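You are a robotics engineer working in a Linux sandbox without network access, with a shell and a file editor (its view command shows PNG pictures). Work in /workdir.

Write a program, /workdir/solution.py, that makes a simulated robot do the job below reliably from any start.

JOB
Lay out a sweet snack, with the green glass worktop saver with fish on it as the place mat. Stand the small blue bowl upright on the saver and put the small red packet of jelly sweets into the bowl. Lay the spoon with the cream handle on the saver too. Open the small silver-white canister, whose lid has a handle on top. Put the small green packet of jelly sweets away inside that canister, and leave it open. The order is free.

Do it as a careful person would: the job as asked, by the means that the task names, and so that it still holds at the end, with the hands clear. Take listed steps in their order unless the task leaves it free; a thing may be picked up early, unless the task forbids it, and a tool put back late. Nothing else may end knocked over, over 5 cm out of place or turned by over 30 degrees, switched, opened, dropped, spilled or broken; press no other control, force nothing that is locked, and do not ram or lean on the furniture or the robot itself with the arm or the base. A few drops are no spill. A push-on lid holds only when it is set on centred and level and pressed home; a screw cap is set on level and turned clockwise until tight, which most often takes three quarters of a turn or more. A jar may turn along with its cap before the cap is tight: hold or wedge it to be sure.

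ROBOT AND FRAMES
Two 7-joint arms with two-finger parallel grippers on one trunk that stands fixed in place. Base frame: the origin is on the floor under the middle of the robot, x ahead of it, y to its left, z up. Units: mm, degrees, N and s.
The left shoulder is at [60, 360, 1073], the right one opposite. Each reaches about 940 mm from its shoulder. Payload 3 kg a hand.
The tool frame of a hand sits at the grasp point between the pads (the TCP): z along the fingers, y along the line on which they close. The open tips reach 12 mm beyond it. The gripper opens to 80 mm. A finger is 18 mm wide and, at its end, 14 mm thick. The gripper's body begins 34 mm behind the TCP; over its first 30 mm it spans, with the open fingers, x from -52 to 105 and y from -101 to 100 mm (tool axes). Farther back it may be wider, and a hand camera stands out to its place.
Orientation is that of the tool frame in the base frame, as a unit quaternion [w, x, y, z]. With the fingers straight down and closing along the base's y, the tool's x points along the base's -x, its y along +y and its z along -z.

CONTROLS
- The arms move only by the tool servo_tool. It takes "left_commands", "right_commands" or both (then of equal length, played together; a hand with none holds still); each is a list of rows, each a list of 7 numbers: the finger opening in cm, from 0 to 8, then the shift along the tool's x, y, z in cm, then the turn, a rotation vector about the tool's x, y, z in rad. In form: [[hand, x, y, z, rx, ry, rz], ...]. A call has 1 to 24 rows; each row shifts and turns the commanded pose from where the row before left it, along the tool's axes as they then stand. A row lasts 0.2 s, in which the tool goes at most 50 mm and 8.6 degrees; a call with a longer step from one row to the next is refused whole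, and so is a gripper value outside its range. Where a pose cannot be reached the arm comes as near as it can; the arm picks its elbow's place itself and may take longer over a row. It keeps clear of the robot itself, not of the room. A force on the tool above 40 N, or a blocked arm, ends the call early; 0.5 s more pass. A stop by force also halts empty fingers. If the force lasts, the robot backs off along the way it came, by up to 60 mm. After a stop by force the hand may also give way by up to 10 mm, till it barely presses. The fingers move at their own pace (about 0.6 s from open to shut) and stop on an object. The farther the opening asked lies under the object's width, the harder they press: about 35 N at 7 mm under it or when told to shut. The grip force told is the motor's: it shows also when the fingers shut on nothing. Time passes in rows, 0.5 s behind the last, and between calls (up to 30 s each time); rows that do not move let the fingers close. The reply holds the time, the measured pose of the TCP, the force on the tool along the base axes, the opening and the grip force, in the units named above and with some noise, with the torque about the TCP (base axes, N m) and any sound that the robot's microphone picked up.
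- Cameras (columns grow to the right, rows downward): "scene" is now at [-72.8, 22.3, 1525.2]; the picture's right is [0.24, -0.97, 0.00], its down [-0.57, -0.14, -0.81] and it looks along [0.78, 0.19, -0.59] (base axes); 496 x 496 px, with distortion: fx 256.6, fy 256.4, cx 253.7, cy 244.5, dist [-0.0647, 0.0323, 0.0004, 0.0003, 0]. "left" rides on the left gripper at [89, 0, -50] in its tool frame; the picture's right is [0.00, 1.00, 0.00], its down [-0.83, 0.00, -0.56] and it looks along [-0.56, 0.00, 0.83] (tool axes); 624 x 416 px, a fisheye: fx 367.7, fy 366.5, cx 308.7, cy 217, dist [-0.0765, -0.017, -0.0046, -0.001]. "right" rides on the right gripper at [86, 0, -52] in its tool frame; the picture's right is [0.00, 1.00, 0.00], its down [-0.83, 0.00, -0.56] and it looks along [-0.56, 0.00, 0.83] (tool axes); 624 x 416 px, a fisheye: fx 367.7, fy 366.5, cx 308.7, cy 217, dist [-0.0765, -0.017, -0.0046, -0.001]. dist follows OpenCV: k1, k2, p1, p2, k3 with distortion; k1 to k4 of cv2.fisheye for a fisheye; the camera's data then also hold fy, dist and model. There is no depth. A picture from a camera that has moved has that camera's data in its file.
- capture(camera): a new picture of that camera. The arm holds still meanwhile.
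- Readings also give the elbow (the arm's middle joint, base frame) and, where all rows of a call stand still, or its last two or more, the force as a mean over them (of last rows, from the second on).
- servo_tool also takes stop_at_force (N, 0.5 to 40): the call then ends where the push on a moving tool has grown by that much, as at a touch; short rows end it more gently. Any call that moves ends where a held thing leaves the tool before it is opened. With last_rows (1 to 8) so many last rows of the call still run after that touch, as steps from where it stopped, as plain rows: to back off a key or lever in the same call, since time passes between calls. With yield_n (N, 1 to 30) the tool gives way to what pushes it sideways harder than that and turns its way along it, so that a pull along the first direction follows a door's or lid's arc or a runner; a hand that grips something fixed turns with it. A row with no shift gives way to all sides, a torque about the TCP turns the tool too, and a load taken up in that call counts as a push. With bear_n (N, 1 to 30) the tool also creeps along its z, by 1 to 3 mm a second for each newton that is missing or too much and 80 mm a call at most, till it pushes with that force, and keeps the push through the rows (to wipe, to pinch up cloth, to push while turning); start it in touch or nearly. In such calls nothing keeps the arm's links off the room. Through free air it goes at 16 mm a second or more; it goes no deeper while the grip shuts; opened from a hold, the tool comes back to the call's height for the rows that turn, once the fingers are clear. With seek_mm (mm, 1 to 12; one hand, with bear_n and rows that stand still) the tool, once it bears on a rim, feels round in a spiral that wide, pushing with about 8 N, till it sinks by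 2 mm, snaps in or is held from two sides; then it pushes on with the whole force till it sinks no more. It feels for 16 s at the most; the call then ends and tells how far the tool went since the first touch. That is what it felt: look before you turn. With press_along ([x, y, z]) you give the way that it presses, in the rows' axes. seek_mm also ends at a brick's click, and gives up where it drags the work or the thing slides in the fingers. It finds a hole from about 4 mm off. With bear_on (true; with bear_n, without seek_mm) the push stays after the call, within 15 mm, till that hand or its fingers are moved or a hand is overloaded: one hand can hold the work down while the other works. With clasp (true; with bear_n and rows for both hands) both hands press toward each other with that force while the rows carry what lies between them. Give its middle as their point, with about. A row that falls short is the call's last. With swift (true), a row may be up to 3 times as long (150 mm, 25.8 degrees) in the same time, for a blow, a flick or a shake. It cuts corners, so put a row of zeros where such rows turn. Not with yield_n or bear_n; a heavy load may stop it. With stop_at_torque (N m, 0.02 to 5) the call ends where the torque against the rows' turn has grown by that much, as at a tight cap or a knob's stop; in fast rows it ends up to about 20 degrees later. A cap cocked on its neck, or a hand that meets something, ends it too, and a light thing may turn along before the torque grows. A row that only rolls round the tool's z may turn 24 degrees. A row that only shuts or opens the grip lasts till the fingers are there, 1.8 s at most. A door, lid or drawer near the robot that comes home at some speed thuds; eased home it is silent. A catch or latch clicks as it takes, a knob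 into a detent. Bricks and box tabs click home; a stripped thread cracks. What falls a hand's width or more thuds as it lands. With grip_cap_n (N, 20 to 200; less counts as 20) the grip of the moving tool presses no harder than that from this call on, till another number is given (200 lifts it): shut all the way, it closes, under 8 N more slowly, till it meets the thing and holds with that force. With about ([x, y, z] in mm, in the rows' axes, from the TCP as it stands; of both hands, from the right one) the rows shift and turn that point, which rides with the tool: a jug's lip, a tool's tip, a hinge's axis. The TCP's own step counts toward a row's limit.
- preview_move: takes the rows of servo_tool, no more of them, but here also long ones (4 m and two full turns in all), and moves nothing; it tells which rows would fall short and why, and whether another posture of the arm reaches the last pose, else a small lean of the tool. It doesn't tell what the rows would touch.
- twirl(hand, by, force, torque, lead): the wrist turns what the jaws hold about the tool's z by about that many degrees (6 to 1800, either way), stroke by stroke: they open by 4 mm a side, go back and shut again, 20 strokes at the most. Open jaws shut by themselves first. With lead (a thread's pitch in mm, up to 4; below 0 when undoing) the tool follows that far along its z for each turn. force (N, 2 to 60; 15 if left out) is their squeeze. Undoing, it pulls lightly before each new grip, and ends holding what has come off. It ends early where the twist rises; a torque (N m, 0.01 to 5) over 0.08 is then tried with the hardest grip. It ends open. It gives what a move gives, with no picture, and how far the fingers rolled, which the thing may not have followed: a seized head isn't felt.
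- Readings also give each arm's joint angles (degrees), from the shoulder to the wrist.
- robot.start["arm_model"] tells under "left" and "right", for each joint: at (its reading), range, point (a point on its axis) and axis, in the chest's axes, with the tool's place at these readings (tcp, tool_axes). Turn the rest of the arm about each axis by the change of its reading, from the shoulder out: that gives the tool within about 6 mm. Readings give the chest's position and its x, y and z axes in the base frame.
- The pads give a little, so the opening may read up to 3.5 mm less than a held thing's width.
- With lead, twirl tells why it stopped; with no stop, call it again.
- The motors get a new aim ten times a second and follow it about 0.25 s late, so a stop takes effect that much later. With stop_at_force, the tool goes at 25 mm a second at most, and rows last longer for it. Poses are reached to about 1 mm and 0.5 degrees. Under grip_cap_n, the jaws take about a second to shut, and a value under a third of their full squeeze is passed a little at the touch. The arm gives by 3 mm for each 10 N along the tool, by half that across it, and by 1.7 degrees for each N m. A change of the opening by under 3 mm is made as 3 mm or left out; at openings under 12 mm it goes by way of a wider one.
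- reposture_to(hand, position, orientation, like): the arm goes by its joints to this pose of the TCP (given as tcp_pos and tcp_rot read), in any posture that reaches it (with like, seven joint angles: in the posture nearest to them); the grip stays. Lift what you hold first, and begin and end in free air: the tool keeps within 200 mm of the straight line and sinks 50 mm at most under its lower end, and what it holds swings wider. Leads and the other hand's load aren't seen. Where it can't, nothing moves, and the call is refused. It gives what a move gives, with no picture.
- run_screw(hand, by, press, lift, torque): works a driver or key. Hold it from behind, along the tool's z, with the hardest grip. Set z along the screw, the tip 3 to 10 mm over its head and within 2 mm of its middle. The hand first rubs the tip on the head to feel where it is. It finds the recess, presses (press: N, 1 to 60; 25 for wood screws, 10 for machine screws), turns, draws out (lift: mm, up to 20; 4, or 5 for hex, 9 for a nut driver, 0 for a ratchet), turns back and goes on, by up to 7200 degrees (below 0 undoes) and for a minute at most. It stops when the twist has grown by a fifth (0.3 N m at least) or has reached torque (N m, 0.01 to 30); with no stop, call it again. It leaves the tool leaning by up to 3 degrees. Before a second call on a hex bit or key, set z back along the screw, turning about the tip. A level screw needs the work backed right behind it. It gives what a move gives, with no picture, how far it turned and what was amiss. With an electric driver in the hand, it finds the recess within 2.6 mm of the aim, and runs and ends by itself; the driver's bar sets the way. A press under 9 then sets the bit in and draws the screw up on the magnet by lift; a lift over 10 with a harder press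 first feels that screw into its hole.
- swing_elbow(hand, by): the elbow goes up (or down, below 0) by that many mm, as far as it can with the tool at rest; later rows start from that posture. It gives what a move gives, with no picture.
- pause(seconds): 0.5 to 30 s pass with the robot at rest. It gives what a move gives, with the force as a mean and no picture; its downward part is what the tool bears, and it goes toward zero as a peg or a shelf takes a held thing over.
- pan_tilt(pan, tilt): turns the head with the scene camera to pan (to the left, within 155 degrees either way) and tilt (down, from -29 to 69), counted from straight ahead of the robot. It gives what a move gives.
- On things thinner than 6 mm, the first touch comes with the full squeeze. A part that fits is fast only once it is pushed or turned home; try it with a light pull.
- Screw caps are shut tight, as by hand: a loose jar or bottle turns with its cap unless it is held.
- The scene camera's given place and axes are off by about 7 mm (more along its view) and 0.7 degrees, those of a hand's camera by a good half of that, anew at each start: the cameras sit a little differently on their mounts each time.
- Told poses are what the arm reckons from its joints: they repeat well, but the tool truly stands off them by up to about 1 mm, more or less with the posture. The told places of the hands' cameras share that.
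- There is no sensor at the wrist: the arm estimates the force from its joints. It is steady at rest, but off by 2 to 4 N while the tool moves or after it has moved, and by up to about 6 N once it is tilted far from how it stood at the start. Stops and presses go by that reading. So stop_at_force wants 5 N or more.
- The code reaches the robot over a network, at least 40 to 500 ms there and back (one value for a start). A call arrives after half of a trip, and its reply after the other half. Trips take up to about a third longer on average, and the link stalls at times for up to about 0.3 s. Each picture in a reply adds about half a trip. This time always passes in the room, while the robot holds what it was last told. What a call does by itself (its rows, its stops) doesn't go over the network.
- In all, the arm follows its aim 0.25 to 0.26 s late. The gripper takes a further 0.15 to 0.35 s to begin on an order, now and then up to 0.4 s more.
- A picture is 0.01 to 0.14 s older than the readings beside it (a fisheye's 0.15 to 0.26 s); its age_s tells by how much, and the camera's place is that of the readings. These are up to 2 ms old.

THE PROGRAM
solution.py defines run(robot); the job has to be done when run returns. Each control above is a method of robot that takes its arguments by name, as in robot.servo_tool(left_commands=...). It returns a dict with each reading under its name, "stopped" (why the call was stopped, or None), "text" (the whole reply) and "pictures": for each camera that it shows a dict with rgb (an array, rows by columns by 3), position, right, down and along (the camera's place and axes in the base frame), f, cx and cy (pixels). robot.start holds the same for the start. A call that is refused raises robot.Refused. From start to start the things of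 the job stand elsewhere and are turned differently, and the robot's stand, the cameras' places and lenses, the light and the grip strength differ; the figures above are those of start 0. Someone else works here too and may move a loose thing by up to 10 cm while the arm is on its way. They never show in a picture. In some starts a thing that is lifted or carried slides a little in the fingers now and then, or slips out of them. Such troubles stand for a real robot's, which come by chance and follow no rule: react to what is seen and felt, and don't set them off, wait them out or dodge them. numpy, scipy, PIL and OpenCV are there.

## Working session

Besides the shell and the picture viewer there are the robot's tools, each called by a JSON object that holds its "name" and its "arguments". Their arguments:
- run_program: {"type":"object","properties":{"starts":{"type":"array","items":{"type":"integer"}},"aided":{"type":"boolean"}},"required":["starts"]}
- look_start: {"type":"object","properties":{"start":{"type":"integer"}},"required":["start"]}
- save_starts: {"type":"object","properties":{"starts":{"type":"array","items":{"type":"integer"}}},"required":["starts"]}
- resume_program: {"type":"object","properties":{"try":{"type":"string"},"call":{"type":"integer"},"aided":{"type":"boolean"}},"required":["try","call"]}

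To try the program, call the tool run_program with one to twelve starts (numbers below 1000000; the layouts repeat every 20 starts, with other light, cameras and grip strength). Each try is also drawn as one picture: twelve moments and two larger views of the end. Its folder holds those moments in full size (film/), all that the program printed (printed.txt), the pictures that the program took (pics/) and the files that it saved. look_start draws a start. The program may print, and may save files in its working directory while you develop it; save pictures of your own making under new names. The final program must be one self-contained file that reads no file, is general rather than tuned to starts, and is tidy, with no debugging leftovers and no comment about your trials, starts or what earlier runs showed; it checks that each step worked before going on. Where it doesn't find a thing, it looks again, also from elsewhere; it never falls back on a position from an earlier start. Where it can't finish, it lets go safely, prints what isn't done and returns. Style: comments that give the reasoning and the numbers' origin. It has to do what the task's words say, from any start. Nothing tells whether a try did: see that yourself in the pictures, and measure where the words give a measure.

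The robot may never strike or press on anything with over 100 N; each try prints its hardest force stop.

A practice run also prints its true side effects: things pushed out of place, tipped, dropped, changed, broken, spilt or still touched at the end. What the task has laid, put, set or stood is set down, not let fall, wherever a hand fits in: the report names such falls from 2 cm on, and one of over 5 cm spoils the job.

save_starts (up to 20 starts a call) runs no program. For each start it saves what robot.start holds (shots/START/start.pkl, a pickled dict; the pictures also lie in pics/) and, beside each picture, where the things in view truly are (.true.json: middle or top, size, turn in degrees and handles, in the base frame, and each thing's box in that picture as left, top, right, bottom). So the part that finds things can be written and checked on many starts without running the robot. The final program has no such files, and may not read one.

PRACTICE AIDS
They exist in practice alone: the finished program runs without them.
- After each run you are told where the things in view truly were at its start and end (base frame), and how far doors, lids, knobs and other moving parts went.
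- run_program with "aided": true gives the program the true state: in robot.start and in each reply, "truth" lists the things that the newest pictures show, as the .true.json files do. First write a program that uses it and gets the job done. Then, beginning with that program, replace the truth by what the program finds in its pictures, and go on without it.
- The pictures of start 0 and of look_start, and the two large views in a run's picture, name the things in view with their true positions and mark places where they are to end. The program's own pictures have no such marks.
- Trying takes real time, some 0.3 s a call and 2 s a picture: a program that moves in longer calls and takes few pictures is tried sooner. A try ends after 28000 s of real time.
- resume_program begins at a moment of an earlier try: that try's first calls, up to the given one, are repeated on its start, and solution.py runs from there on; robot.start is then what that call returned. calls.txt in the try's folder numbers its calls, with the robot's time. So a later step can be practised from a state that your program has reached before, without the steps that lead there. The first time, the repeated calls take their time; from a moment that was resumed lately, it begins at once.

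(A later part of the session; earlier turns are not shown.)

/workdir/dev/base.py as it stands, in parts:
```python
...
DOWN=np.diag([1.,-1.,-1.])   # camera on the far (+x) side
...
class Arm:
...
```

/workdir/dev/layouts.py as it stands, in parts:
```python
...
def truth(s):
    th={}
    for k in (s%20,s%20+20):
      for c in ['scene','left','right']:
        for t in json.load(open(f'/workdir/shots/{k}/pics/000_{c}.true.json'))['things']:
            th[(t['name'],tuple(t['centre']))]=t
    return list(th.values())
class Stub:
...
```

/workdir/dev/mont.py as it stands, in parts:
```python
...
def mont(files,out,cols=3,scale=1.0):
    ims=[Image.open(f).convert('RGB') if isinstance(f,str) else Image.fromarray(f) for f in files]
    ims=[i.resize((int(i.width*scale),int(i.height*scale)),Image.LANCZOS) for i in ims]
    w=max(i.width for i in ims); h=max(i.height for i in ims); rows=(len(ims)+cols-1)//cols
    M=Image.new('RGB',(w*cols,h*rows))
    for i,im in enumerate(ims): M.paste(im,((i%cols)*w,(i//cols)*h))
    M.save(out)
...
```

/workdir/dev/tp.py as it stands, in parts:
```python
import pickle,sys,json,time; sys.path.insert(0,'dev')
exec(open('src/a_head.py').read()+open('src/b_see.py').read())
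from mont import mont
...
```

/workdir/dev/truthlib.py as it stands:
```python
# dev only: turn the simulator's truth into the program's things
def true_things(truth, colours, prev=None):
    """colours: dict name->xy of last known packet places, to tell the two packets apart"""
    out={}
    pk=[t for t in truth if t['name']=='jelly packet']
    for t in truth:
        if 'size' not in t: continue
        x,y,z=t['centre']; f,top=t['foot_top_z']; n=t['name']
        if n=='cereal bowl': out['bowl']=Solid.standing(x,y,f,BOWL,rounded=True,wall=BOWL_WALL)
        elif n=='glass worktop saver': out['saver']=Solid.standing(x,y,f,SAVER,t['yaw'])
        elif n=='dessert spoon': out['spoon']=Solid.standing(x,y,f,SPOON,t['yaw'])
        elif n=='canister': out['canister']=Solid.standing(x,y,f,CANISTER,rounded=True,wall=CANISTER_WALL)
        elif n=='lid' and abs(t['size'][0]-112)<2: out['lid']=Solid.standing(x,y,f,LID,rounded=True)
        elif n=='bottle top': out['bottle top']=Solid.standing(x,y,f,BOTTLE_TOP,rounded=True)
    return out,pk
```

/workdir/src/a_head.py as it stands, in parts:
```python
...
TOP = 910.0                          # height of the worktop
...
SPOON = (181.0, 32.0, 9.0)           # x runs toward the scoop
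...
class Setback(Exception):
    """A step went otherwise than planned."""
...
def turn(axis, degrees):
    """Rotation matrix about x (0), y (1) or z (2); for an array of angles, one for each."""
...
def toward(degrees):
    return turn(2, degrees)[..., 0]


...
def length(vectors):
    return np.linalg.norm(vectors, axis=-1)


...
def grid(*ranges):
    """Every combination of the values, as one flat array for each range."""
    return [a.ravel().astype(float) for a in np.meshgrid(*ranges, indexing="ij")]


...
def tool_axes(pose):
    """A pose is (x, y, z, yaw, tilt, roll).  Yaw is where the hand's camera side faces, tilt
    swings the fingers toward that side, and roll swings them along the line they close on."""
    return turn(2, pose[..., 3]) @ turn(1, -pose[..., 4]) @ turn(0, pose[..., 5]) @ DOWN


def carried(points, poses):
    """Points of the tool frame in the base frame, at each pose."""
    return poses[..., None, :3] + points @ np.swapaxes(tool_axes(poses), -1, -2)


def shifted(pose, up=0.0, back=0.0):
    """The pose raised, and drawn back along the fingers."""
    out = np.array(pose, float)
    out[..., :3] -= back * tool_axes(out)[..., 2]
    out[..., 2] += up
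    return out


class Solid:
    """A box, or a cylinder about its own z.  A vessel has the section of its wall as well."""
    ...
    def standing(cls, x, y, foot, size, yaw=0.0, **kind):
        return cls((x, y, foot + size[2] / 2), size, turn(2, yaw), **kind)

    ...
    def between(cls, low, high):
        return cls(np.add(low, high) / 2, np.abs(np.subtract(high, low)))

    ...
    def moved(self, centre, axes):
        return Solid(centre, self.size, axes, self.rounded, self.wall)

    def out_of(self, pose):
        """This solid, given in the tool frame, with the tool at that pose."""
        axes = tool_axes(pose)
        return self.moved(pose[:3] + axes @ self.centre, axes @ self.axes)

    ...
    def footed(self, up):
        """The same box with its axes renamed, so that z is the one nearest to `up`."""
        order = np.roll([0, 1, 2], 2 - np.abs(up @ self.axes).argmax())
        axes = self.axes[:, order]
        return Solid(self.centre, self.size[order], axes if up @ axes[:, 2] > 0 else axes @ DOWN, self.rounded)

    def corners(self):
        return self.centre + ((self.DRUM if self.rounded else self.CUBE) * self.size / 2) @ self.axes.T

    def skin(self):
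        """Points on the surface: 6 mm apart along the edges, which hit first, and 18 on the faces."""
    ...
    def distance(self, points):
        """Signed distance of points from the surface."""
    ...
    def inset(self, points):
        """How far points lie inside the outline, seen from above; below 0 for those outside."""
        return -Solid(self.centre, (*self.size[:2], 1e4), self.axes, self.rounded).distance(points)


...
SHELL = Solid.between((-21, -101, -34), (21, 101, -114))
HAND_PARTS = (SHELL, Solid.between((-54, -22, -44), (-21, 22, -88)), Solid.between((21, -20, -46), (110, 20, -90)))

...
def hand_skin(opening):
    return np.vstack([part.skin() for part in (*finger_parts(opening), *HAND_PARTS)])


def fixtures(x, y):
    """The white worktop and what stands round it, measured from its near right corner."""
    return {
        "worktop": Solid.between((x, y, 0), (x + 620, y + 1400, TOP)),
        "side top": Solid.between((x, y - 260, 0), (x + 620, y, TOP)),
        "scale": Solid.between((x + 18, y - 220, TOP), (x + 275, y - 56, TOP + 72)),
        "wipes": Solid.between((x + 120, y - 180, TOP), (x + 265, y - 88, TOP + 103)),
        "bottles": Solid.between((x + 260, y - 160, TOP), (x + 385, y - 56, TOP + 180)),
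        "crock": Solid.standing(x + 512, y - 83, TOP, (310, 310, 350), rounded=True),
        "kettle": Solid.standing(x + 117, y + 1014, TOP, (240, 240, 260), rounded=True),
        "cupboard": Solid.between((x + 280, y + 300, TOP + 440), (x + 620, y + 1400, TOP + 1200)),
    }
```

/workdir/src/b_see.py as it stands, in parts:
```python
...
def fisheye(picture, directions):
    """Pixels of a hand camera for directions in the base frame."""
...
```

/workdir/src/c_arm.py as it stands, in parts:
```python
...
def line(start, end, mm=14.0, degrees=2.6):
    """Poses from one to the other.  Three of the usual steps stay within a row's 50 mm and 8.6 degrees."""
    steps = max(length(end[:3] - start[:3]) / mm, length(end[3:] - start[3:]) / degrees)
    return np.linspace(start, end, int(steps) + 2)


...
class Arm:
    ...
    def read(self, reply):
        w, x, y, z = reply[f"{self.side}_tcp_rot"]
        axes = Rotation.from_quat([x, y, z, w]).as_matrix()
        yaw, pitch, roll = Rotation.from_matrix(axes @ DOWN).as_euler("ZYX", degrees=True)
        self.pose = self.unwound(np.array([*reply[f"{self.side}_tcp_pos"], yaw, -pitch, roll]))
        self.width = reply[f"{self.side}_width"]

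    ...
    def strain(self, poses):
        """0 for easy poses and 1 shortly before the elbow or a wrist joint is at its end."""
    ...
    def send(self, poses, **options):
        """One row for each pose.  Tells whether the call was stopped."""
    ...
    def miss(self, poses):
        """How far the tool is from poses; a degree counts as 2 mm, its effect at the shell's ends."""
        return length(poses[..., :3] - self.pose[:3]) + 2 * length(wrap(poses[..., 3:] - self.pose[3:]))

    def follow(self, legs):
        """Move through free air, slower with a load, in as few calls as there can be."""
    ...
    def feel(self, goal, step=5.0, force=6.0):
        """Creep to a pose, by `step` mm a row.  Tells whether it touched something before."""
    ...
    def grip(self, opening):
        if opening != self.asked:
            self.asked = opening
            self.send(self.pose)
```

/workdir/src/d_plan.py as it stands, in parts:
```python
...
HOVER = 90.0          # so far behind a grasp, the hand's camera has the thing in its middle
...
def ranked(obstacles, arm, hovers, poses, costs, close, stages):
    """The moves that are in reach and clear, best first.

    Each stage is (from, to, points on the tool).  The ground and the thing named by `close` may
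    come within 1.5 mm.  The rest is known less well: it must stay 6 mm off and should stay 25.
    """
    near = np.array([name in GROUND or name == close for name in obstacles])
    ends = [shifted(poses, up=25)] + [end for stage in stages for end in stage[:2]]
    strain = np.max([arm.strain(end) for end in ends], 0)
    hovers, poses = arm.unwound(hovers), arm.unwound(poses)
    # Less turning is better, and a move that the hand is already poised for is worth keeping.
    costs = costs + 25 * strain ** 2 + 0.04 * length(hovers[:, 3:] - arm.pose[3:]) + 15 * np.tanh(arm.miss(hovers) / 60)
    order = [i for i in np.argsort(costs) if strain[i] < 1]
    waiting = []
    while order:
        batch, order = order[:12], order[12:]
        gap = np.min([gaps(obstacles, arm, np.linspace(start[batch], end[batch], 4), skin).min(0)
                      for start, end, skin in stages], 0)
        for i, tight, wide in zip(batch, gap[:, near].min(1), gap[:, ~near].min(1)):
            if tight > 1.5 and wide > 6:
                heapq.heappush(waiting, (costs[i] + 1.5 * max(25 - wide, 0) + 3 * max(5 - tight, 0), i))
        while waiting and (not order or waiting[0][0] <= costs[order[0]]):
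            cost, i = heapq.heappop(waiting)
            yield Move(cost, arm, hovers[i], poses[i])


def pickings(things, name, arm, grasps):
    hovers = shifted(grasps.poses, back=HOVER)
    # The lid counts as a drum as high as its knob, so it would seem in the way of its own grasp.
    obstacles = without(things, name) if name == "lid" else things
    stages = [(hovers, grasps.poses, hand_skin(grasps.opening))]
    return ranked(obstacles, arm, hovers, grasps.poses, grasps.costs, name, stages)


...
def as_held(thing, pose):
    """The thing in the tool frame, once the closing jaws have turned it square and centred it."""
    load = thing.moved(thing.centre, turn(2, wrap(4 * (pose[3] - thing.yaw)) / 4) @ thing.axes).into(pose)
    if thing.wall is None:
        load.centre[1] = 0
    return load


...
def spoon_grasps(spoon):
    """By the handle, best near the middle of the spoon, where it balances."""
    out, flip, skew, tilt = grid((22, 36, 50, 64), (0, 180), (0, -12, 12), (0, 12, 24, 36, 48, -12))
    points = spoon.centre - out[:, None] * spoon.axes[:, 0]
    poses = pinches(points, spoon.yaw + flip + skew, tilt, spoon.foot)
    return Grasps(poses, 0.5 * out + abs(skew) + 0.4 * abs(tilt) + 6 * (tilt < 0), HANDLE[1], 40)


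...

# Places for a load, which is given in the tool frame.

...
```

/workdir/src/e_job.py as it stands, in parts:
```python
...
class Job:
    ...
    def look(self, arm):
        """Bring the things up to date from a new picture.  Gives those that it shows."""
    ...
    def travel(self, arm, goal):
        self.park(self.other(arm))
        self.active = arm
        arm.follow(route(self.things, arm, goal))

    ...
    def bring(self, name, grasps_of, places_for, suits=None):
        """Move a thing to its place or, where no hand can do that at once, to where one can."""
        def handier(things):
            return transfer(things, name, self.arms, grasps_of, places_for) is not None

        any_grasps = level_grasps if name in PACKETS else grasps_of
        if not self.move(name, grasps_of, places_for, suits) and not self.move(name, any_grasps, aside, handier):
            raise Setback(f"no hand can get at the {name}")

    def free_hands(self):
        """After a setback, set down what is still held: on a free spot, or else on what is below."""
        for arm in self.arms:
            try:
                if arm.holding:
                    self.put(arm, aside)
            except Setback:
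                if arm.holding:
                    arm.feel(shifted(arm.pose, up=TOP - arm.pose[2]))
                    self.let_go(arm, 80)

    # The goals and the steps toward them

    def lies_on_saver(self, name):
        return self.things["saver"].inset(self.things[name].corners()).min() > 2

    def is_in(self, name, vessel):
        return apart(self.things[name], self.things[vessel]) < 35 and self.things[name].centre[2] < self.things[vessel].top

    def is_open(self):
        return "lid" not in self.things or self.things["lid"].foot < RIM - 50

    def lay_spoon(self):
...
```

```bash
cd /workdir && cat > dev/mock.py <<'E'
"""kinematic stand-in: perfect sight, rigid grasp, touch by height"""
exec(open('/workdir/dev/layouts.py').read().split("if __name__")[0])
exec(open('/workdir/dev/truthlib.py').read())
import time
LAY=json.load(open('/workdir/dev/layouts.json'))
def world_of(s):
    th,pk=true_things(truth(s),None)
    for t in pk:
        n='red packet' if list(t['centre'][:2])==LAY[str(s%20)]['red'] else 'green packet'
        th[n]=Solid.standing(*t['centre'][:2],TOP,PACKET,t['yaw'])
    c=th['canister'].centre; th['lid']=Solid.standing(c[0],c[1],1031,LID,rounded=True)
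    b=th['bowl'].centre; th['jar']=Solid.standing(b[0]+80,b[1]-120,TOP,JAR,rounded=True)
    sv=th['saver'].centre; th.setdefault('bottle top',Solid.standing(sv[0]+110,sv[1]-170,916,BOTTLE_TOP,rounded=True))
    th.update(fixtures(*LAY[str(s%20)]['corner']))
    return th
class Mock:
    def __init__(m,s):
        m.start=pickle.load(open(f'/workdir/shots/{s}/start.pkl','rb')); m.w=world_of(s); m.t=0; m.pics=0; m.calls=0
        m.p={}; m.R={}; m.width={}; m.held={}; m.worst={}; m.hook=None
        for a in('left','right'):
            w,x,y,z=m.start[a+'_tcp_rot']; m.R[a]=Rotation.from_quat([x,y,z,w]).as_matrix(); m.p[a]=np.array(m.start[a+'_tcp_pos']); m.width[a]=80
    def pose(m,a):
        e=Rotation.from_matrix(m.R[a]@DOWN).as_euler('ZYX',degrees=True); return np.r_[m.p[a],e[0],-e[1],e[2]]
    def support(m,n):
        o=m.w[n]; h=np.r_[o.centre[:2],TOP]
        if n!='bowl' and m.w['bowl'].inset(h)>30: return m.w['bowl'].foot+BOWL_SEAT
        return TOP+6*(m.w['saver'].inset(h)>0)
    def servo_tool(m,stop_at_force=None,**k):
        (key,rows),=k.items(); a=key.split('_')[0]; stopped=None; m.calls+=1; m.t+=0.8
        assert 1<=len(rows)<=24
        for r in rows:
            r=np.array(r); assert length(r[1:4])<=5 and np.degrees(length(r[4:]))<=8.6,r
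            m.t+=max(0.2,length(r[1:4])/2.5 if stop_at_force else 0)
            m.p[a]=m.p[a]+m.R[a]@r[1:4]*10; m.R[a]=m.R[a]@Rotation.from_rotvec(r[4:]).as_matrix(); P=m.pose(a)
            if a in m.held:
                n,l=m.held[a]; m.w[n]=l.out_of(P)
                if r[0]>0:
                    o=m.w[n] if m.w[n].rounded else m.w[n].footed(np.eye(3)[2]); fall=o.foot-m.support(n); o.centre[2]-=fall; m.w[n]=o; del m.held[a]
                    m.log.append(f'put {n} {a[0]} {P.round()} fall {fall:.0f}')
                elif stop_at_force and m.w[n].foot<m.support(n): stopped='touch'; break
            if a not in m.held:
                m.width[a]=r[0]*10
                if r[0]==0:
                    for n in('spoon','red packet','green packet','lid','bowl'):
                        if m.w[n].distance(m.p[a])<6:
                            l=as_held(m.w[n],P); m.held[a]=(n,l); m.log.append(f'take {n} {a[0]} {P.round()}')
                            m.width[a]={'spoon':13,'lid':20,'bowl':6.5}.get(n) or l.size[np.abs(l.axes[1]).argmax()]; break
            if m.hook: m.hook(m,a)
        out={'stopped':stopped}
        for a in m.p:
            x,y,z,w=Rotation.from_matrix(m.R[a]).as_quat(); out.update({a+'_tcp_rot':[w,x,y,z],a+'_tcp_pos':m.p[a].tolist(),a+'_width':m.width[a]})
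        return out
    def capture(m,camera): m.pics+=1; m.t+=0.5; return {'pictures':{camera:m.p[camera]}}
class View:
    def __init__(v,pic,*a): v.eye=pic+(0,0,90)
    def hide(v,s): pass
def in_hand(view,arm): return arm.load
def mounting_error(*a): return np.zeros(3)
def sightings(view,known,held): return {n:o.moved(o.centre,o.axes) for n,o in M.w.items() if n!=held}
def disturb(m,name,rng,gap=10):
    o=m.w[name]
    for _ in range(200):
        d=toward(rng.uniform(0,360))*rng.uniform(40,100); n=o.moved(o.centre+d,turn(2,rng.uniform(-30,30))@o.axes); sk=n.skin()
        if m.w['worktop'].inset(sk).min()>0 and all(b.distance(sk).min()>gap and n.distance(b.centre)>0 for k,b in m.w.items() if k not in(name,'worktop','side top')) and min(length(n.centre[:2]-(60,y)) for y in(360,-360))<880:
            m.w[name]=n; return
def go(s,seed=None,verbose=True):
    global M
    M=Mock(s); M.log=[]; t=time.time()
    if seed is not None:
        rng=np.random.default_rng(seed)
        for n in('spoon','red packet','green packet'): disturb(M,n,rng)
    job=Job(M); unmet=job.do()
    print(f'== {s} {seed} unmet',[g.words for g in unmet],f'sim {M.t:.0f}s calls {M.calls} pics {M.pics} cpu {time.time()-t:.0f}s takes',sum(l[0]=='t' for l in M.log),flush=True)
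    if verbose: print('   '+'\n   '.join(M.log))
if __name__=='__main__':
    np.set_printoptions(suppress=True,linewidth=200)
    for s in sys.argv[1:]: go(int(s))
E
python3 dev/mock.py 0 2
```

```text
Setback: the left hand did not get hold of the spoon.
Setback: the left hand did not get hold of the spoon.
Setback: the left hand did not get hold of the spoon.
Setback: the left hand did not get hold of the spoon.
Setback: the left hand did not get hold of the spoon.
Setback: the left hand did not get hold of the spoon.
Setback: the left hand did not get hold of the spoon.
Setback: the left hand did not get hold of the spoon.
Setback: the left hand did not get hold of the spoon.
Setback: the left hand did not get hold of the spoon.
Setback: the left hand did not get hold of the spoon.
Setback: the left hand did not get hold of the spoon.
Setback: the left hand did not get hold of the spoon.
Setback: the left hand did not get hold of the spoon.
Setback: the left hand did not get hold of the spoon.
Setback: the left hand did not get hold of the spoon.
Setback: the left hand did not get hold of the spoon.
Setback: the left hand did not get hold of the spoon.
Setback: the left hand did not get hold of the spoon.
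Setback: the left hand did not get hold of the spoon.
Setback: the left hand did not get hold of the spoon.
Setback: the left hand did not get hold of the spoon.
Setback: the left hand did not get hold of the spoon.
Setback: the left hand did not get hold of the spoon.
Setback: the left hand did not get hold of the spoon.
Setback: the left hand did not get hold of the spoon.
Setback: the left hand did not get hold of the spoon.
Setback: the left hand did not get hold of the spoon.
Setback: the left hand did not get hold of the spoon.
Setback: the left hand did not get hold of the spoon.
Setback: the left hand did not get hold of the spoon.
Setback: the left hand did not get hold of the spoon.
Setback: the left hand did not get hold of the spoon.
Setback: the left hand did not get hold of the spoon.
Setback: the left hand did not get hold of the spoon.
Setback: the left hand did not get hold of the spoon.
Setback: the left hand did not get hold of the spoon.
Setback: the left hand did not get hold of the spoon.
Setback: the left hand did not get hold of the spoon.
Setback: the left hand did not get hold of the spoon.
== 0 None unmet ['lay the spoon on the saver'] sim 762s calls 356 pics 96 cpu 441s takes 5
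   take bowl l [801. 340. 957.  90.  -0. -21.]
   put bowl l [575. 241. 961. 120.  -0. -21.] fall -2
   take red packet l [661.  75. 931.  29.  -0.   0.]
   put red packet l [644. 280. 956.  30.  -0.   0.] fall -1
   take green packet l [ 567. -139.  928.   46.   40.    0.]
   put green packet l [ 634. -150.  965.  180.  -50.    0.] fall -2
   take lid l [ 808.  -54. 1074.  -20.   42.   -0.]
   put lid l [877. 114. 951.  -0.  42.  -0.] fall -2
   take green packet r [ 637. -150.  992.  -90.   22.   -0.]
   put green packet r [ 815.  -54. 1024.   10.   22.    0.] fall 32
== 2 None unmet [] sim 215s calls 84 pics 21 cpu 34s takes 6
   take spoon l [562.  -4. 924.  91.  -0.   0.]
   put spoon l [668. 393. 928. 180.  -0.   0.] fall -2
   take bowl l [836. 298. 957.  90.   0. -21.]
   put bowl l [601. 233. 961.  90.   0. -21.] fall -2
   take red packet r [ 813. -123.  931.   28.   24.   -0.]
   put red packet r [662. 227. 956.  40.  24.   0.] fall -1
   take green packet r [ 779. -251.  928.  -66.   40.    0.]
   put green packet r [660. -99. 971. -60. -50.  -0.] fall -2
   take lid r [ 824.   -2. 1074.   20.   35.   -0.]
   put lid r [ 789. -184.  951.    0.   35.   -0.] fall -2
   take green packet l [659. -96. 992.  30.  34.   0.]
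   put green packet l [ 826.   -1. 1032.  -20.   34.   -0.] fall 40
```

```bash
cd /workdir && sed -i 's/distance(m.p\[a\])<6/distance(m.p[a])<10/' dev/mock.py && python3 -m cProfile -s cumtime dev/mock.py 2 | head -50; python3 -c "import numpy; numpy.show_config()" | grep -i -E "blas|name" | head; nproc
```

```text
== 2 None unmet [] sim 215s calls 84 pics 21 cpu 38s takes 6
   take spoon l [562.  -4. 924.  91.  -0.   0.]
   put spoon l [668. 393. 928. 180.  -0.   0.] fall -2
   take bowl l [836. 298. 957.  90.   0. -21.]
   put bowl l [601. 233. 961.  90.   0. -21.] fall -2
   take red packet r [ 813. -123.  931.   28.   24.   -0.]
   put red packet r [662. 227. 956.  40.  24.   0.] fall -1
   take green packet r [ 779. -251.  928.  -66.   40.    0.]
   put green packet r [660. -99. 971. -60. -50.  -0.] fall -2
   take lid r [ 824.   -2. 1074.   20.   35.   -0.]
   put lid r [ 789. -184.  951.    0.   35.   -0.] fall -2
   take green packet l [659. -96. 992.  30.  34.   0.]
   put green packet l [ 826.   -1. 1032.  -20.   34.   -0.] fall 40
         3153981 function calls (3136851 primitive calls) in 40.158 seconds

   Ordered by: cumulative time

   ncalls  tottime  percall  cumtime  percall filename:lineno(function)
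    529/1    0.095    0.000   40.164   40.164 {built-in method builtins.exec}
        1    0.000    0.000   40.164   40.164 mock.py:1(<module>)
        1    0.000    0.000   37.629   37.629 mock.py:66(go)
        1    0.000    0.000   37.614   37.614 <string>:1180(do)
       10    0.000    0.000   37.408    3.741 <string>:1165(work_at)
        6    0.000    0.000   37.134    6.189 <string>:1103(bring)
        6    0.000    0.000   37.134    6.189 <string>:1097(move)
       14    0.000    0.000   34.171    2.441 <string>:763(transfer)
12223/11961    0.004    0.000   34.131    0.003 {built-in method builtins.min}
      112    0.001    0.000   34.128    0.305 <string>:774(<genexpr>)
      276    0.003    0.000   34.127    0.124 <string>:773(<genexpr>)
      682    0.653    0.001   33.105    0.049 <string>:709(ranked)
      262    0.009    0.000   31.954    0.122 <string>:768(whole_cost)
      343    0.003    0.000   29.560    0.086 {built-in method builtins.next}
     1076    2.374    0.002   29.345    0.027 <string>:696(gaps)
        3    0.000    0.000   28.983    9.661 <string>:1147(store_green)
        6    0.001    0.000   28.250    4.708 <string>:1011(take)
    41431   13.872    0.000   22.788    0.001 <string>:183(distance)
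        6    0.000    0.000    8.883    1.480 <string>:1059(put)
       12    0.001    0.000    7.744    0.645 <string>:1046(choose_place)
        1    0.000    0.000    7.430    7.430 <string>:1159(open_canister)
        2    0.000    0.000    6.226    3.113 <string>:1149(ready)
       72    0.014    0.000    5.959    0.083 __init__.py:1(<module>)
   151355    4.173    0.000    4.173    0.000 {method 'reduce' of 'numpy.ufunc' objects}
    13689    1.803    0.000    3.700    0.000 <string>:100(tool_axes)
     1482    0.157    0.000    3.255    0.002 <string>:609(strain)
     1652    2.508    0.002    2.941    0.002 <string>:106(carried)
        1    0.000    0.000    2.877    2.877 <string>:1138(stand_bowl)
        1    0.000    0.000    2.684    2.684 <string>:1141(serve_red)
        1    0.000    0.000    2.590    2.590 <string>:1134(lay_spoon)
    36013    0.594    0.000    2.534    0.000 {built-in method builtins.sum}
        1    0.000    0.000    2.530    2.530 <string>:1(<module>)
      "name": "gcc",
      "name": "cython",
      "name": "gcc",
    "blas": {
      "name": "scipy-openblas",
      "openblas configuration": "OpenBLAS 0.3.30  USE64BITINT DYNAMIC_ARCH NO_AFFINITY Haswell MAX_THREADS=64",
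      "pc file directory": "/project/.openblas"
      "name": "scipy-openblas",
2
numpy/__config__.py:155: UserWarning: Install `pyyaml` for better output
  warnings.warn("Install `pyyaml` for better output", stacklevel=1)
```

```bash
cd /workdir && python3 - <<'E'
p='src/d_plan.py'; s=open(p).read()
s=s.replace('''    order = [i for i in np.argsort(costs) if strain[i] < 1]
''','''    lowest = carried(np.vstack([part.corners() for part in HAND_PARTS]), poses)[..., 2].min(1)
    order = [i for i in np.argsort(costs) if strain[i] < 1 and lowest[i] > TOP + 1.5]
''')
open(p,'w').write(s)
p='src/a_head.py'; s=open(p).read()
s=s.replace("Solid.between((21, -20, -46), (110, 20, -90))","Solid.between((21, -20, -39), (109, 20, -90))")
open(p,'w').write(s)
E
wc -l src/*.py; (python3 dev/mock.py 0 1 2 3 4 5 6 7 8 9 > v/m0.txt 2>&1 &) ; timeout 560 python3 dev/mock.py 10 11 12 13 14 15 16 17 18 19 > v/m1.txt 2>&1; sleep 5; cat v/m0.txt v/m1.txt | uniq -c | grep -v -E "take|put " ; grep == v/m0.txt v/m1.txt
```

```text
  228 src/a_head.py
  315 src/b_see.py
  139 src/c_arm.py
  243 src/d_plan.py
  276 src/e_job.py
 1201 total
     10 Setback: no hand can get at the spoon.
      9 Setback: there is no clear way for the left arm.
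     10 Setback: no hand can get at the spoon.
     40 Setback: no hand can get at the green packet.
     40 Setback: no hand can get at the green packet.
     40 Setback: no hand can get at the red packet.
v/m0.txt:== 0 None unmet [] sim 211s calls 85 pics 21 cpu 37s takes 6
v/m0.txt:== 1 None unmet [] sim 227s calls 93 pics 24 cpu 41s takes 7
v/m0.txt:== 2 None unmet [] sim 215s calls 84 pics 21 cpu 27s takes 6
v/m0.txt:== 3 None unmet [] sim 199s calls 82 pics 21 cpu 38s takes 6
v/m0.txt:== 4 None unmet [] sim 257s calls 102 pics 25 cpu 104s takes 7
v/m0.txt:== 5 None unmet [] sim 221s calls 87 pics 21 cpu 29s takes 6
v/m1.txt:== 10 None unmet [] sim 217s calls 85 pics 21 cpu 34s takes 6
v/m1.txt:== 11 None unmet ['put the green packet into the canister'] sim 141s calls 56 pics 17 cpu 61s takes 4
v/m1.txt:== 12 None unmet ['put the green packet into the canister'] sim 168s calls 64 pics 17 cpu 71s takes 4
v/m1.txt:== 13 None unmet [] sim 212s calls 84 pics 21 cpu 28s takes 6
v/m1.txt:== 14 None unmet ['put the red packet into the bowl'] sim 170s calls 70 pics 20 cpu 71s takes 5
v/m1.txt:== 15 None unmet [] sim 271s calls 109 pics 27 cpu 42s takes 8
v/m1.txt:== 16 None unmet [] sim 247s calls 100 pics 24 cpu 26s takes 7
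v/m1.txt:== 17 None unmet [] sim 256s calls 100 pics 24 cpu 28s takes 7
v/m1.txt:== 18 None unmet [] sim 208s calls 84 pics 21 cpu 26s takes 6
v/m1.txt:== 19 None unmet [] sim 200s calls 83 pics 21 cpu 25s takes 6
```

```bash
cd /workdir && pkill -f mock.py; cat > dev/draw.py <<'E'
exec(open('/workdir/dev/mock.py').read().split("if __name__=='__main__':\n    np.set")[0])
sys.path.insert(0,'/workdir/dev'); from mont import mont
def draw(w,title='',extra=()):
    im=np.full((560,900,3),255,np.uint8); px=lambda p:np.c_[450-p[:,1],1060-p[:,0]].round().astype(np.int32)
    col={'red packet':(220,0,0),'green packet':(0,160,0),'bowl':(0,0,220),'spoon':(200,160,60),'saver':(0,160,160)}
    for n,o in list(w.items())+list(extra):
        if n=='cupboard': continue
        cv2.polylines(im,[cv2.convexHull(px(o.corners()))],True,col.get(n,(60,60,60)),2)
        if n=='spoon': cv2.circle(im,px((o.centre+66*o.axes[:,0])[None])[0].tolist(),14,col[n],-1)
    cv2.putText(im,title,(10,30),0,1,(0,0,0),2); return im
if __name__=='__main__':
    mont([draw(world_of(int(s)),s) for s in sys.argv[1:]],'/workdir/v/a.png',3,0.6)
E
python3 dev/draw.py 4 6 11 12 14 15; grep -A12 "== 4 " v/m0.txt | cut -c1-100
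```

```text
== 4 None unmet [] sim 257s calls 102 pics 25 cpu 104s takes 7
   take bowl l [836. 270. 957.  90.  -0. -21.]
   put bowl l [601. 205. 961.  90.   0. -21.] fall -2
   take red packet r [677. -91. 931. -76.  -0.   0.]
   put red packet r [ 614. -247.  929. -140.   -0.    0.] fall -2
   take red packet r [ 629. -234.  931. -140.  -12.    0.]
   put red packet r [ 662.  199.  956. -140.  -12.    0.] fall -1
   take green packet l [753. -25. 928. -17.  40.  -0.]
   put green packet l [704. -71. 971.  80. -50.  -0.] fall -2
   take lid r [ 795. -173. 1074.  -20.   28.    0.]
   put lid r [ 636. -228.  951.  -20.   28.    0.] fall -2
   take green packet r [703. -74. 992. -10.  22.   0.]
   put green packet r [ 801. -174. 1024.  -10.   22.    0.] fall 32
```

View /workdir/v/a.png

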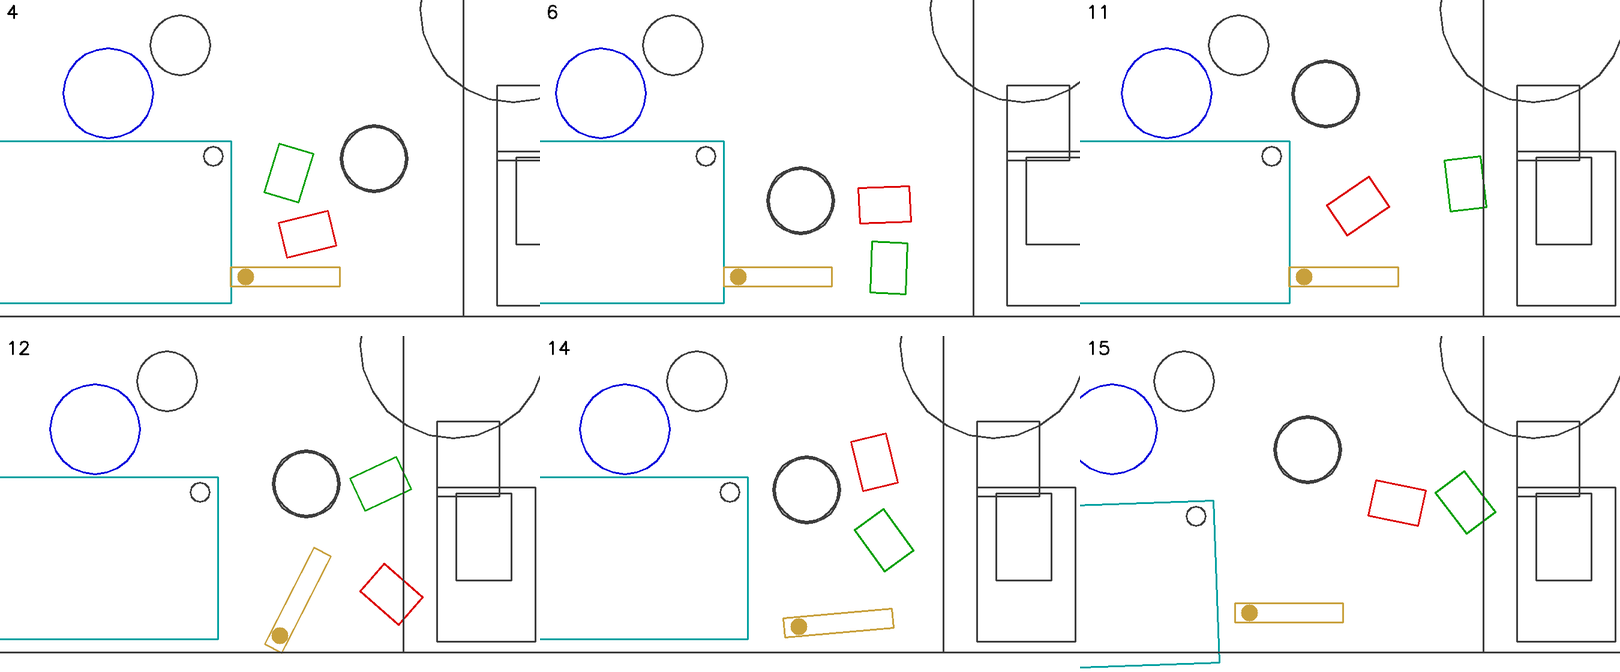

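```bash
cd /workdir && cat > dev/fx.py <<'E'
exec(open('/workdir/dev/layouts.py').read().split("if __name__")[0])
sys.path.insert(0,'/workdir/dev'); from mont import mont
LAY=json.load(open('/workdir/dev/layouts.json'))
def wire(im,proj,o,col):
    c=o.corners()
    if o.rounded: ed=[(i,(i+1)%24) for i in range(24)]+[(24+i,24+(i+1)%24) for i in range(24)]
    else: ed=[(i,j) for i in range(8) for j in range(i) if bin(i^j).count('1')==1]
    for i,j in ed: cv2.polylines(im,[(proj(np.linspace(c[i],c[j],12))*16).astype(np.int32)],False,col,1,cv2.LINE_AA,4)
if __name__=='__main__':
  out=[]
  for s in (11,12,15,14):
    d=pickle.load(open(f'/workdir/shots/{s}/start.pkl','rb')); pic=d['pictures']['right']; a=Arm(Stub(d),'right')
    eye=pic['position']+tool_axes(a.pose)@a.camera_shift
    im=cv2.resize(pic['rgb'],None,fx=3,fy=3,interpolation=cv2.INTER_CUBIC); proj=lambda p:fisheye(pic,p-eye)*3+1
    f=fixtures(*LAY[str(s)]['corner'])
    for n,col in(('scale',(255,0,0)),('wipes',(0,255,0)),('bottles',(255,255,0))): wire(im,proj,f[n],col)
    u,v=proj(f['wipes'].centre).astype(int); out.append(im[max(v-400,0):v+350,max(u-350,0):u+400])
  mont(out,'/workdir/v/a.png',2,1)
E
python3 dev/fx.py
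```

```text
(no output)
```

View /workdir/v/a.png

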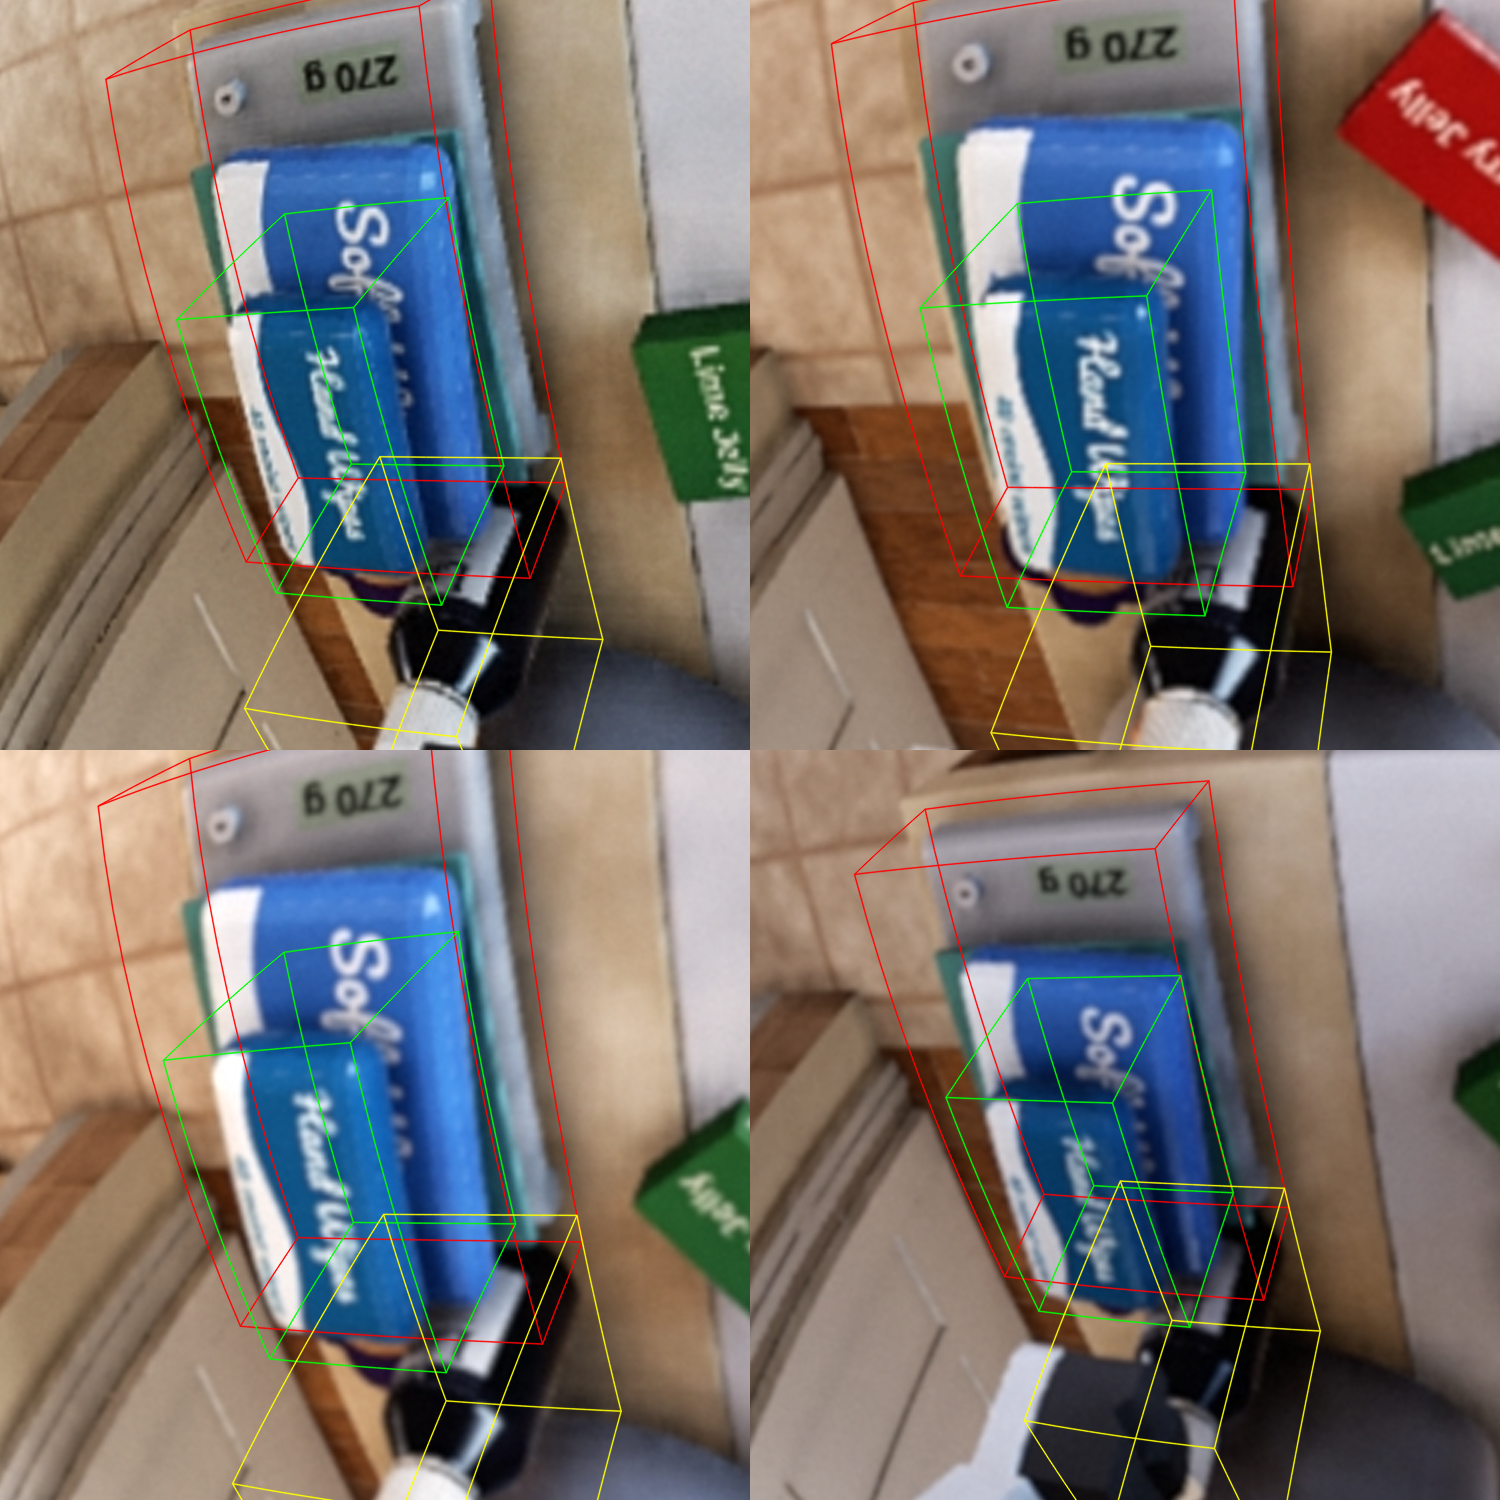

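```bash
cd /workdir && python3 - <<'E'
p='src/a_head.py'; s=open(p).read()
s=s.replace('''        "scale": Solid.between((x + 18, y - 220, TOP), (x + 275, y - 56, TOP + 72)),
        "wipes": Solid.between((x + 120, y - 180, TOP), (x + 265, y - 88, TOP + 103)),
''','''        "scale": Solid.between((x + 18, y - 220, TOP), (x + 260, y - 57, TOP + 42)),
        "large wipes": Solid.between((x + 80, y - 195, TOP), (x + 275, y - 76, TOP + 72)),
        "small wipes": Solid.between((x + 120, y - 180, TOP), (x + 265, y - 90, TOP + 103)),
''')
open(p,'w').write(s)
p='src/d_plan.py'; s=open(p).read()
s=s.replace("HANDLE[1], 40)","HANDLE[1], 30)")
s=s.replace('''# Places for a load, which''','''def presses(thing):
    """Poses with the lowest edge of the shut fingertips on the back of a packet or a handle."""
    leans = np.array([(0, 0), (10, 0), (-10, 0), (20, 0), (0, 10), (0, -10), (0, 18), (0, -18)])
    spots = (-25, -40, -55) if thing.size[0] == SPOON[0] else (0, -15, 15)
    spot, yaw, lean = grid(spots, np.arange(0, 360, 15), range(len(leans)))
    poses = np.column_stack([np.zeros((len(yaw), 3)), yaw, leans[lean.astype(int)]])
    tips = carried(np.column_stack(grid((-9, 9), (-15, 15), [12])), poses)
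    lowest = tips[..., 2:] < tips[..., 2:].min(1, keepdims=True) + 0.1
    poses[:, :3] = thing.centre + spot[:, None] * thing.axes[:, 0] - (tips * lowest).sum(1) / lowest.sum(1)
    poses[:, 2] += thing.size[2] / 2 + 2
    return poses, 0.4 * abs(spot - spots[0]) + length(poses[:, 4:])


def sliding(things, name, arms, grasps_of):
    """How to slide a hemmed-in thing to where it can be grasped: the move and the shift, or None."""
    thing, skin = things[name], things[name].skin()
    around = [solid for key, solid in things.items() if key != name and solid.top > thing.foot + 1]
    way, reach = grid(np.arange(0, 360, 20), (35, 60, 90, 120))
    shifts = reach[:, None] * toward(way)
    paths = skin + np.linspace(0 * shifts, shifts, 7)[:, :, None]
    clear = things["worktop"].inset(paths[-1]).min(1) > 15
    for solid in around:
        gap = solid.distance(paths).min(-1)
        clear &= (gap > np.minimum(gap[0] - 0.5, 12)).all(0)
    room = np.min([solid.distance(thing.centre + shifts + (0, 0, 30)) for solid in around], 0)
    order = np.argsort(0.4 * reach - np.minimum(room, 125))
    poses, costs = presses(thing)
    hovers, shut = shifted(poses, back=HOVER), hand_skin(0)
    for shift in shifts[order[clear[order]]][:12]:
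        after = {**things, name: thing.moved(thing.centre + shift, thing.axes)}
        if any(next(pickings(after, name, arm, grasps_of(after[name])), None) for arm in arms):
            stages = [(hovers, poses, shut), (poses, poses + (*shift, 0, 0, 0), shut)]
            moves = [next(ranked(things, arm, hovers, poses, costs, name, stages), None) for arm in arms]
            if any(moves):
                return min(filter(None, moves), key=lambda move: move.cost), shift
    return None


# Places for a load, which''')
open(p,'w').write(s)
p='src/c_arm.py'; s=open(p).read()
open(p,'w').write(s)
p='src/e_job.py'; s=open(p).read()
s=s.replace('''        any_grasps = level_grasps if name in PACKETS else grasps_of
        if not self.move(name, grasps_of, places_for, suits) and not self.move(name, any_grasps, aside, handier):
            raise Setback(f"no hand can get at the {name}")
''','''        any_grasps = level_grasps if name in PACKETS else grasps_of
        if not self.move(name, grasps_of, places_for, suits) and not self.move(name, any_grasps, aside, handier):
            self.slide_out(name, any_grasps)

    def slide_out(self, name, grasps_of):
        """Draw a low thing away from its neighbours with the shut fingertips on its back."""
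        plan = self.things[name].size[2] < 35 and sliding(self.things, name, self.arms, grasps_of)
        if not plan:
            raise Setback(f"no hand can get at the {name}")
        arm = plan[0].arm
        self.travel(arm, plan[0].hover)
        arm.grip(0)
        self.fresh.discard(name)
        self.look(arm)
        plan = name in self.fresh and sliding(self.things, name, [arm], grasps_of)
        if not plan or arm.miss(plan[0].hover) > 50:
            raise Setback(f"the {name} lies otherwise than it seemed")
        move, shift = plan
        del self.ranges[name]
        self.fresh.discard(name)
        arm.follow([line(arm.pose, shifted(move.pose, back=25))])
        if arm.feel(shifted(move.pose, up=-8), 2.5, 5.0) and arm.miss(move.pose) < 8:
            down = -tool_axes(arm.pose)[2]
            arm.send(line(arm.pose, arm.pose + (*shift, 0, 0, 0), 6.0), bear_n=8, press_along=down.tolist())
        arm.follow([line(arm.pose, shifted(arm.pose, back=40))])
''')
open(p,'w').write(s)
p='dev/mock.py'; s=open(p).read()
s=s.replace("def servo_tool(m,stop_at_force=None,**k):","def servo_tool(m,stop_at_force=None,bear_n=None,press_along=None,**k):")
s=s.replace('''            m.p[a]=m.p[a]+m.R[a]@r[1:4]*10;''','''            if bear_n:
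                m.w[m.pressed].centre+=m.R[a]@r[1:4]*10
            m.p[a]=m.p[a]+m.R[a]@r[1:4]*10;''')
s=s.replace('''                if r[0]==0:
''','''                if r[0]==0 and stop_at_force:
                    hit=[n for n in('spoon','red packet','green packet') if m.w[n].distance(carried(hand_skin(0),P)).min()<0]
                    if hit: m.pressed=hit[0]; m.log.append(f'press {hit[0]} {a[0]} {P.round()}'); stopped='touch'; break
                elif r[0]==0 and len(rows)==1:
''')
open(p,'w').write(s)
E
(timeout 570 python3 dev/mock.py 4 6 7 8 9 > v/m0.txt 2>&1 &) ; timeout 560 python3 dev/mock.py 11 12 14 15 1 > v/m1.txt 2>&1; sleep 20; cat v/m0.txt v/m1.txt | uniq -c | cut -c7-110
```

```text
0 Setback: no hand can get at the spoon.
1 == 4 None unmet ['lay the spoon on the saver'] sim 217s calls 86 pics 23 cpu 178s takes 6
0 Setback: no hand can get at the spoon.
1 == 11 None unmet ['lay the spoon on the saver'] sim 209s calls 83 pics 23 cpu 163s takes 6
1    take bowl l [836. 306. 957.  90.   0. -21.]
1    put bowl l [601. 241. 961.  90.   0. -21.] fall -2
1    take red packet l [717. -13. 931. 124.  -0.   0.]
1    put red packet l [670. 241. 956. 120.  -0.   0.] fall -1
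1    take green packet r [ 774. -190.  931.   -1.   12.    0.]
1    put green packet r [767. -62. 929.  -0.  12.  -0.] fall -2
1    take green packet l [727. -62. 928.   0.  45.   0.]
1    put green packet l [724. -15. 971. 100. -45.   0.] fall -2
1    take lid l [ 902.   42. 1074.  -20.   42.   -0.]
1    put lid l [ 701. -129.  951.   20.   42.    0.] fall -2
1    take green packet l [725. -18. 992.  10.  40.  -0.]
1    put green packet l [ 904.   41. 1035.  -10.   40.    0.] fall 43
0 Setback: no hand can get at the spoon.
8 Setback: there is no clear way for the left arm.
0 Setback: no hand can get at the spoon.
0 Setback: there is no clear way for the left arm.
0 Setback: no hand can get at the spoon.
0 Setback: there is no clear way for the left arm.
0 Setback: no hand can get at the spoon.
0 Setback: there is no clear way for the left arm.
1 == 12 None unmet ['lay the spoon on the saver', 'put the green packet into the canister'] sim 213s cal
```

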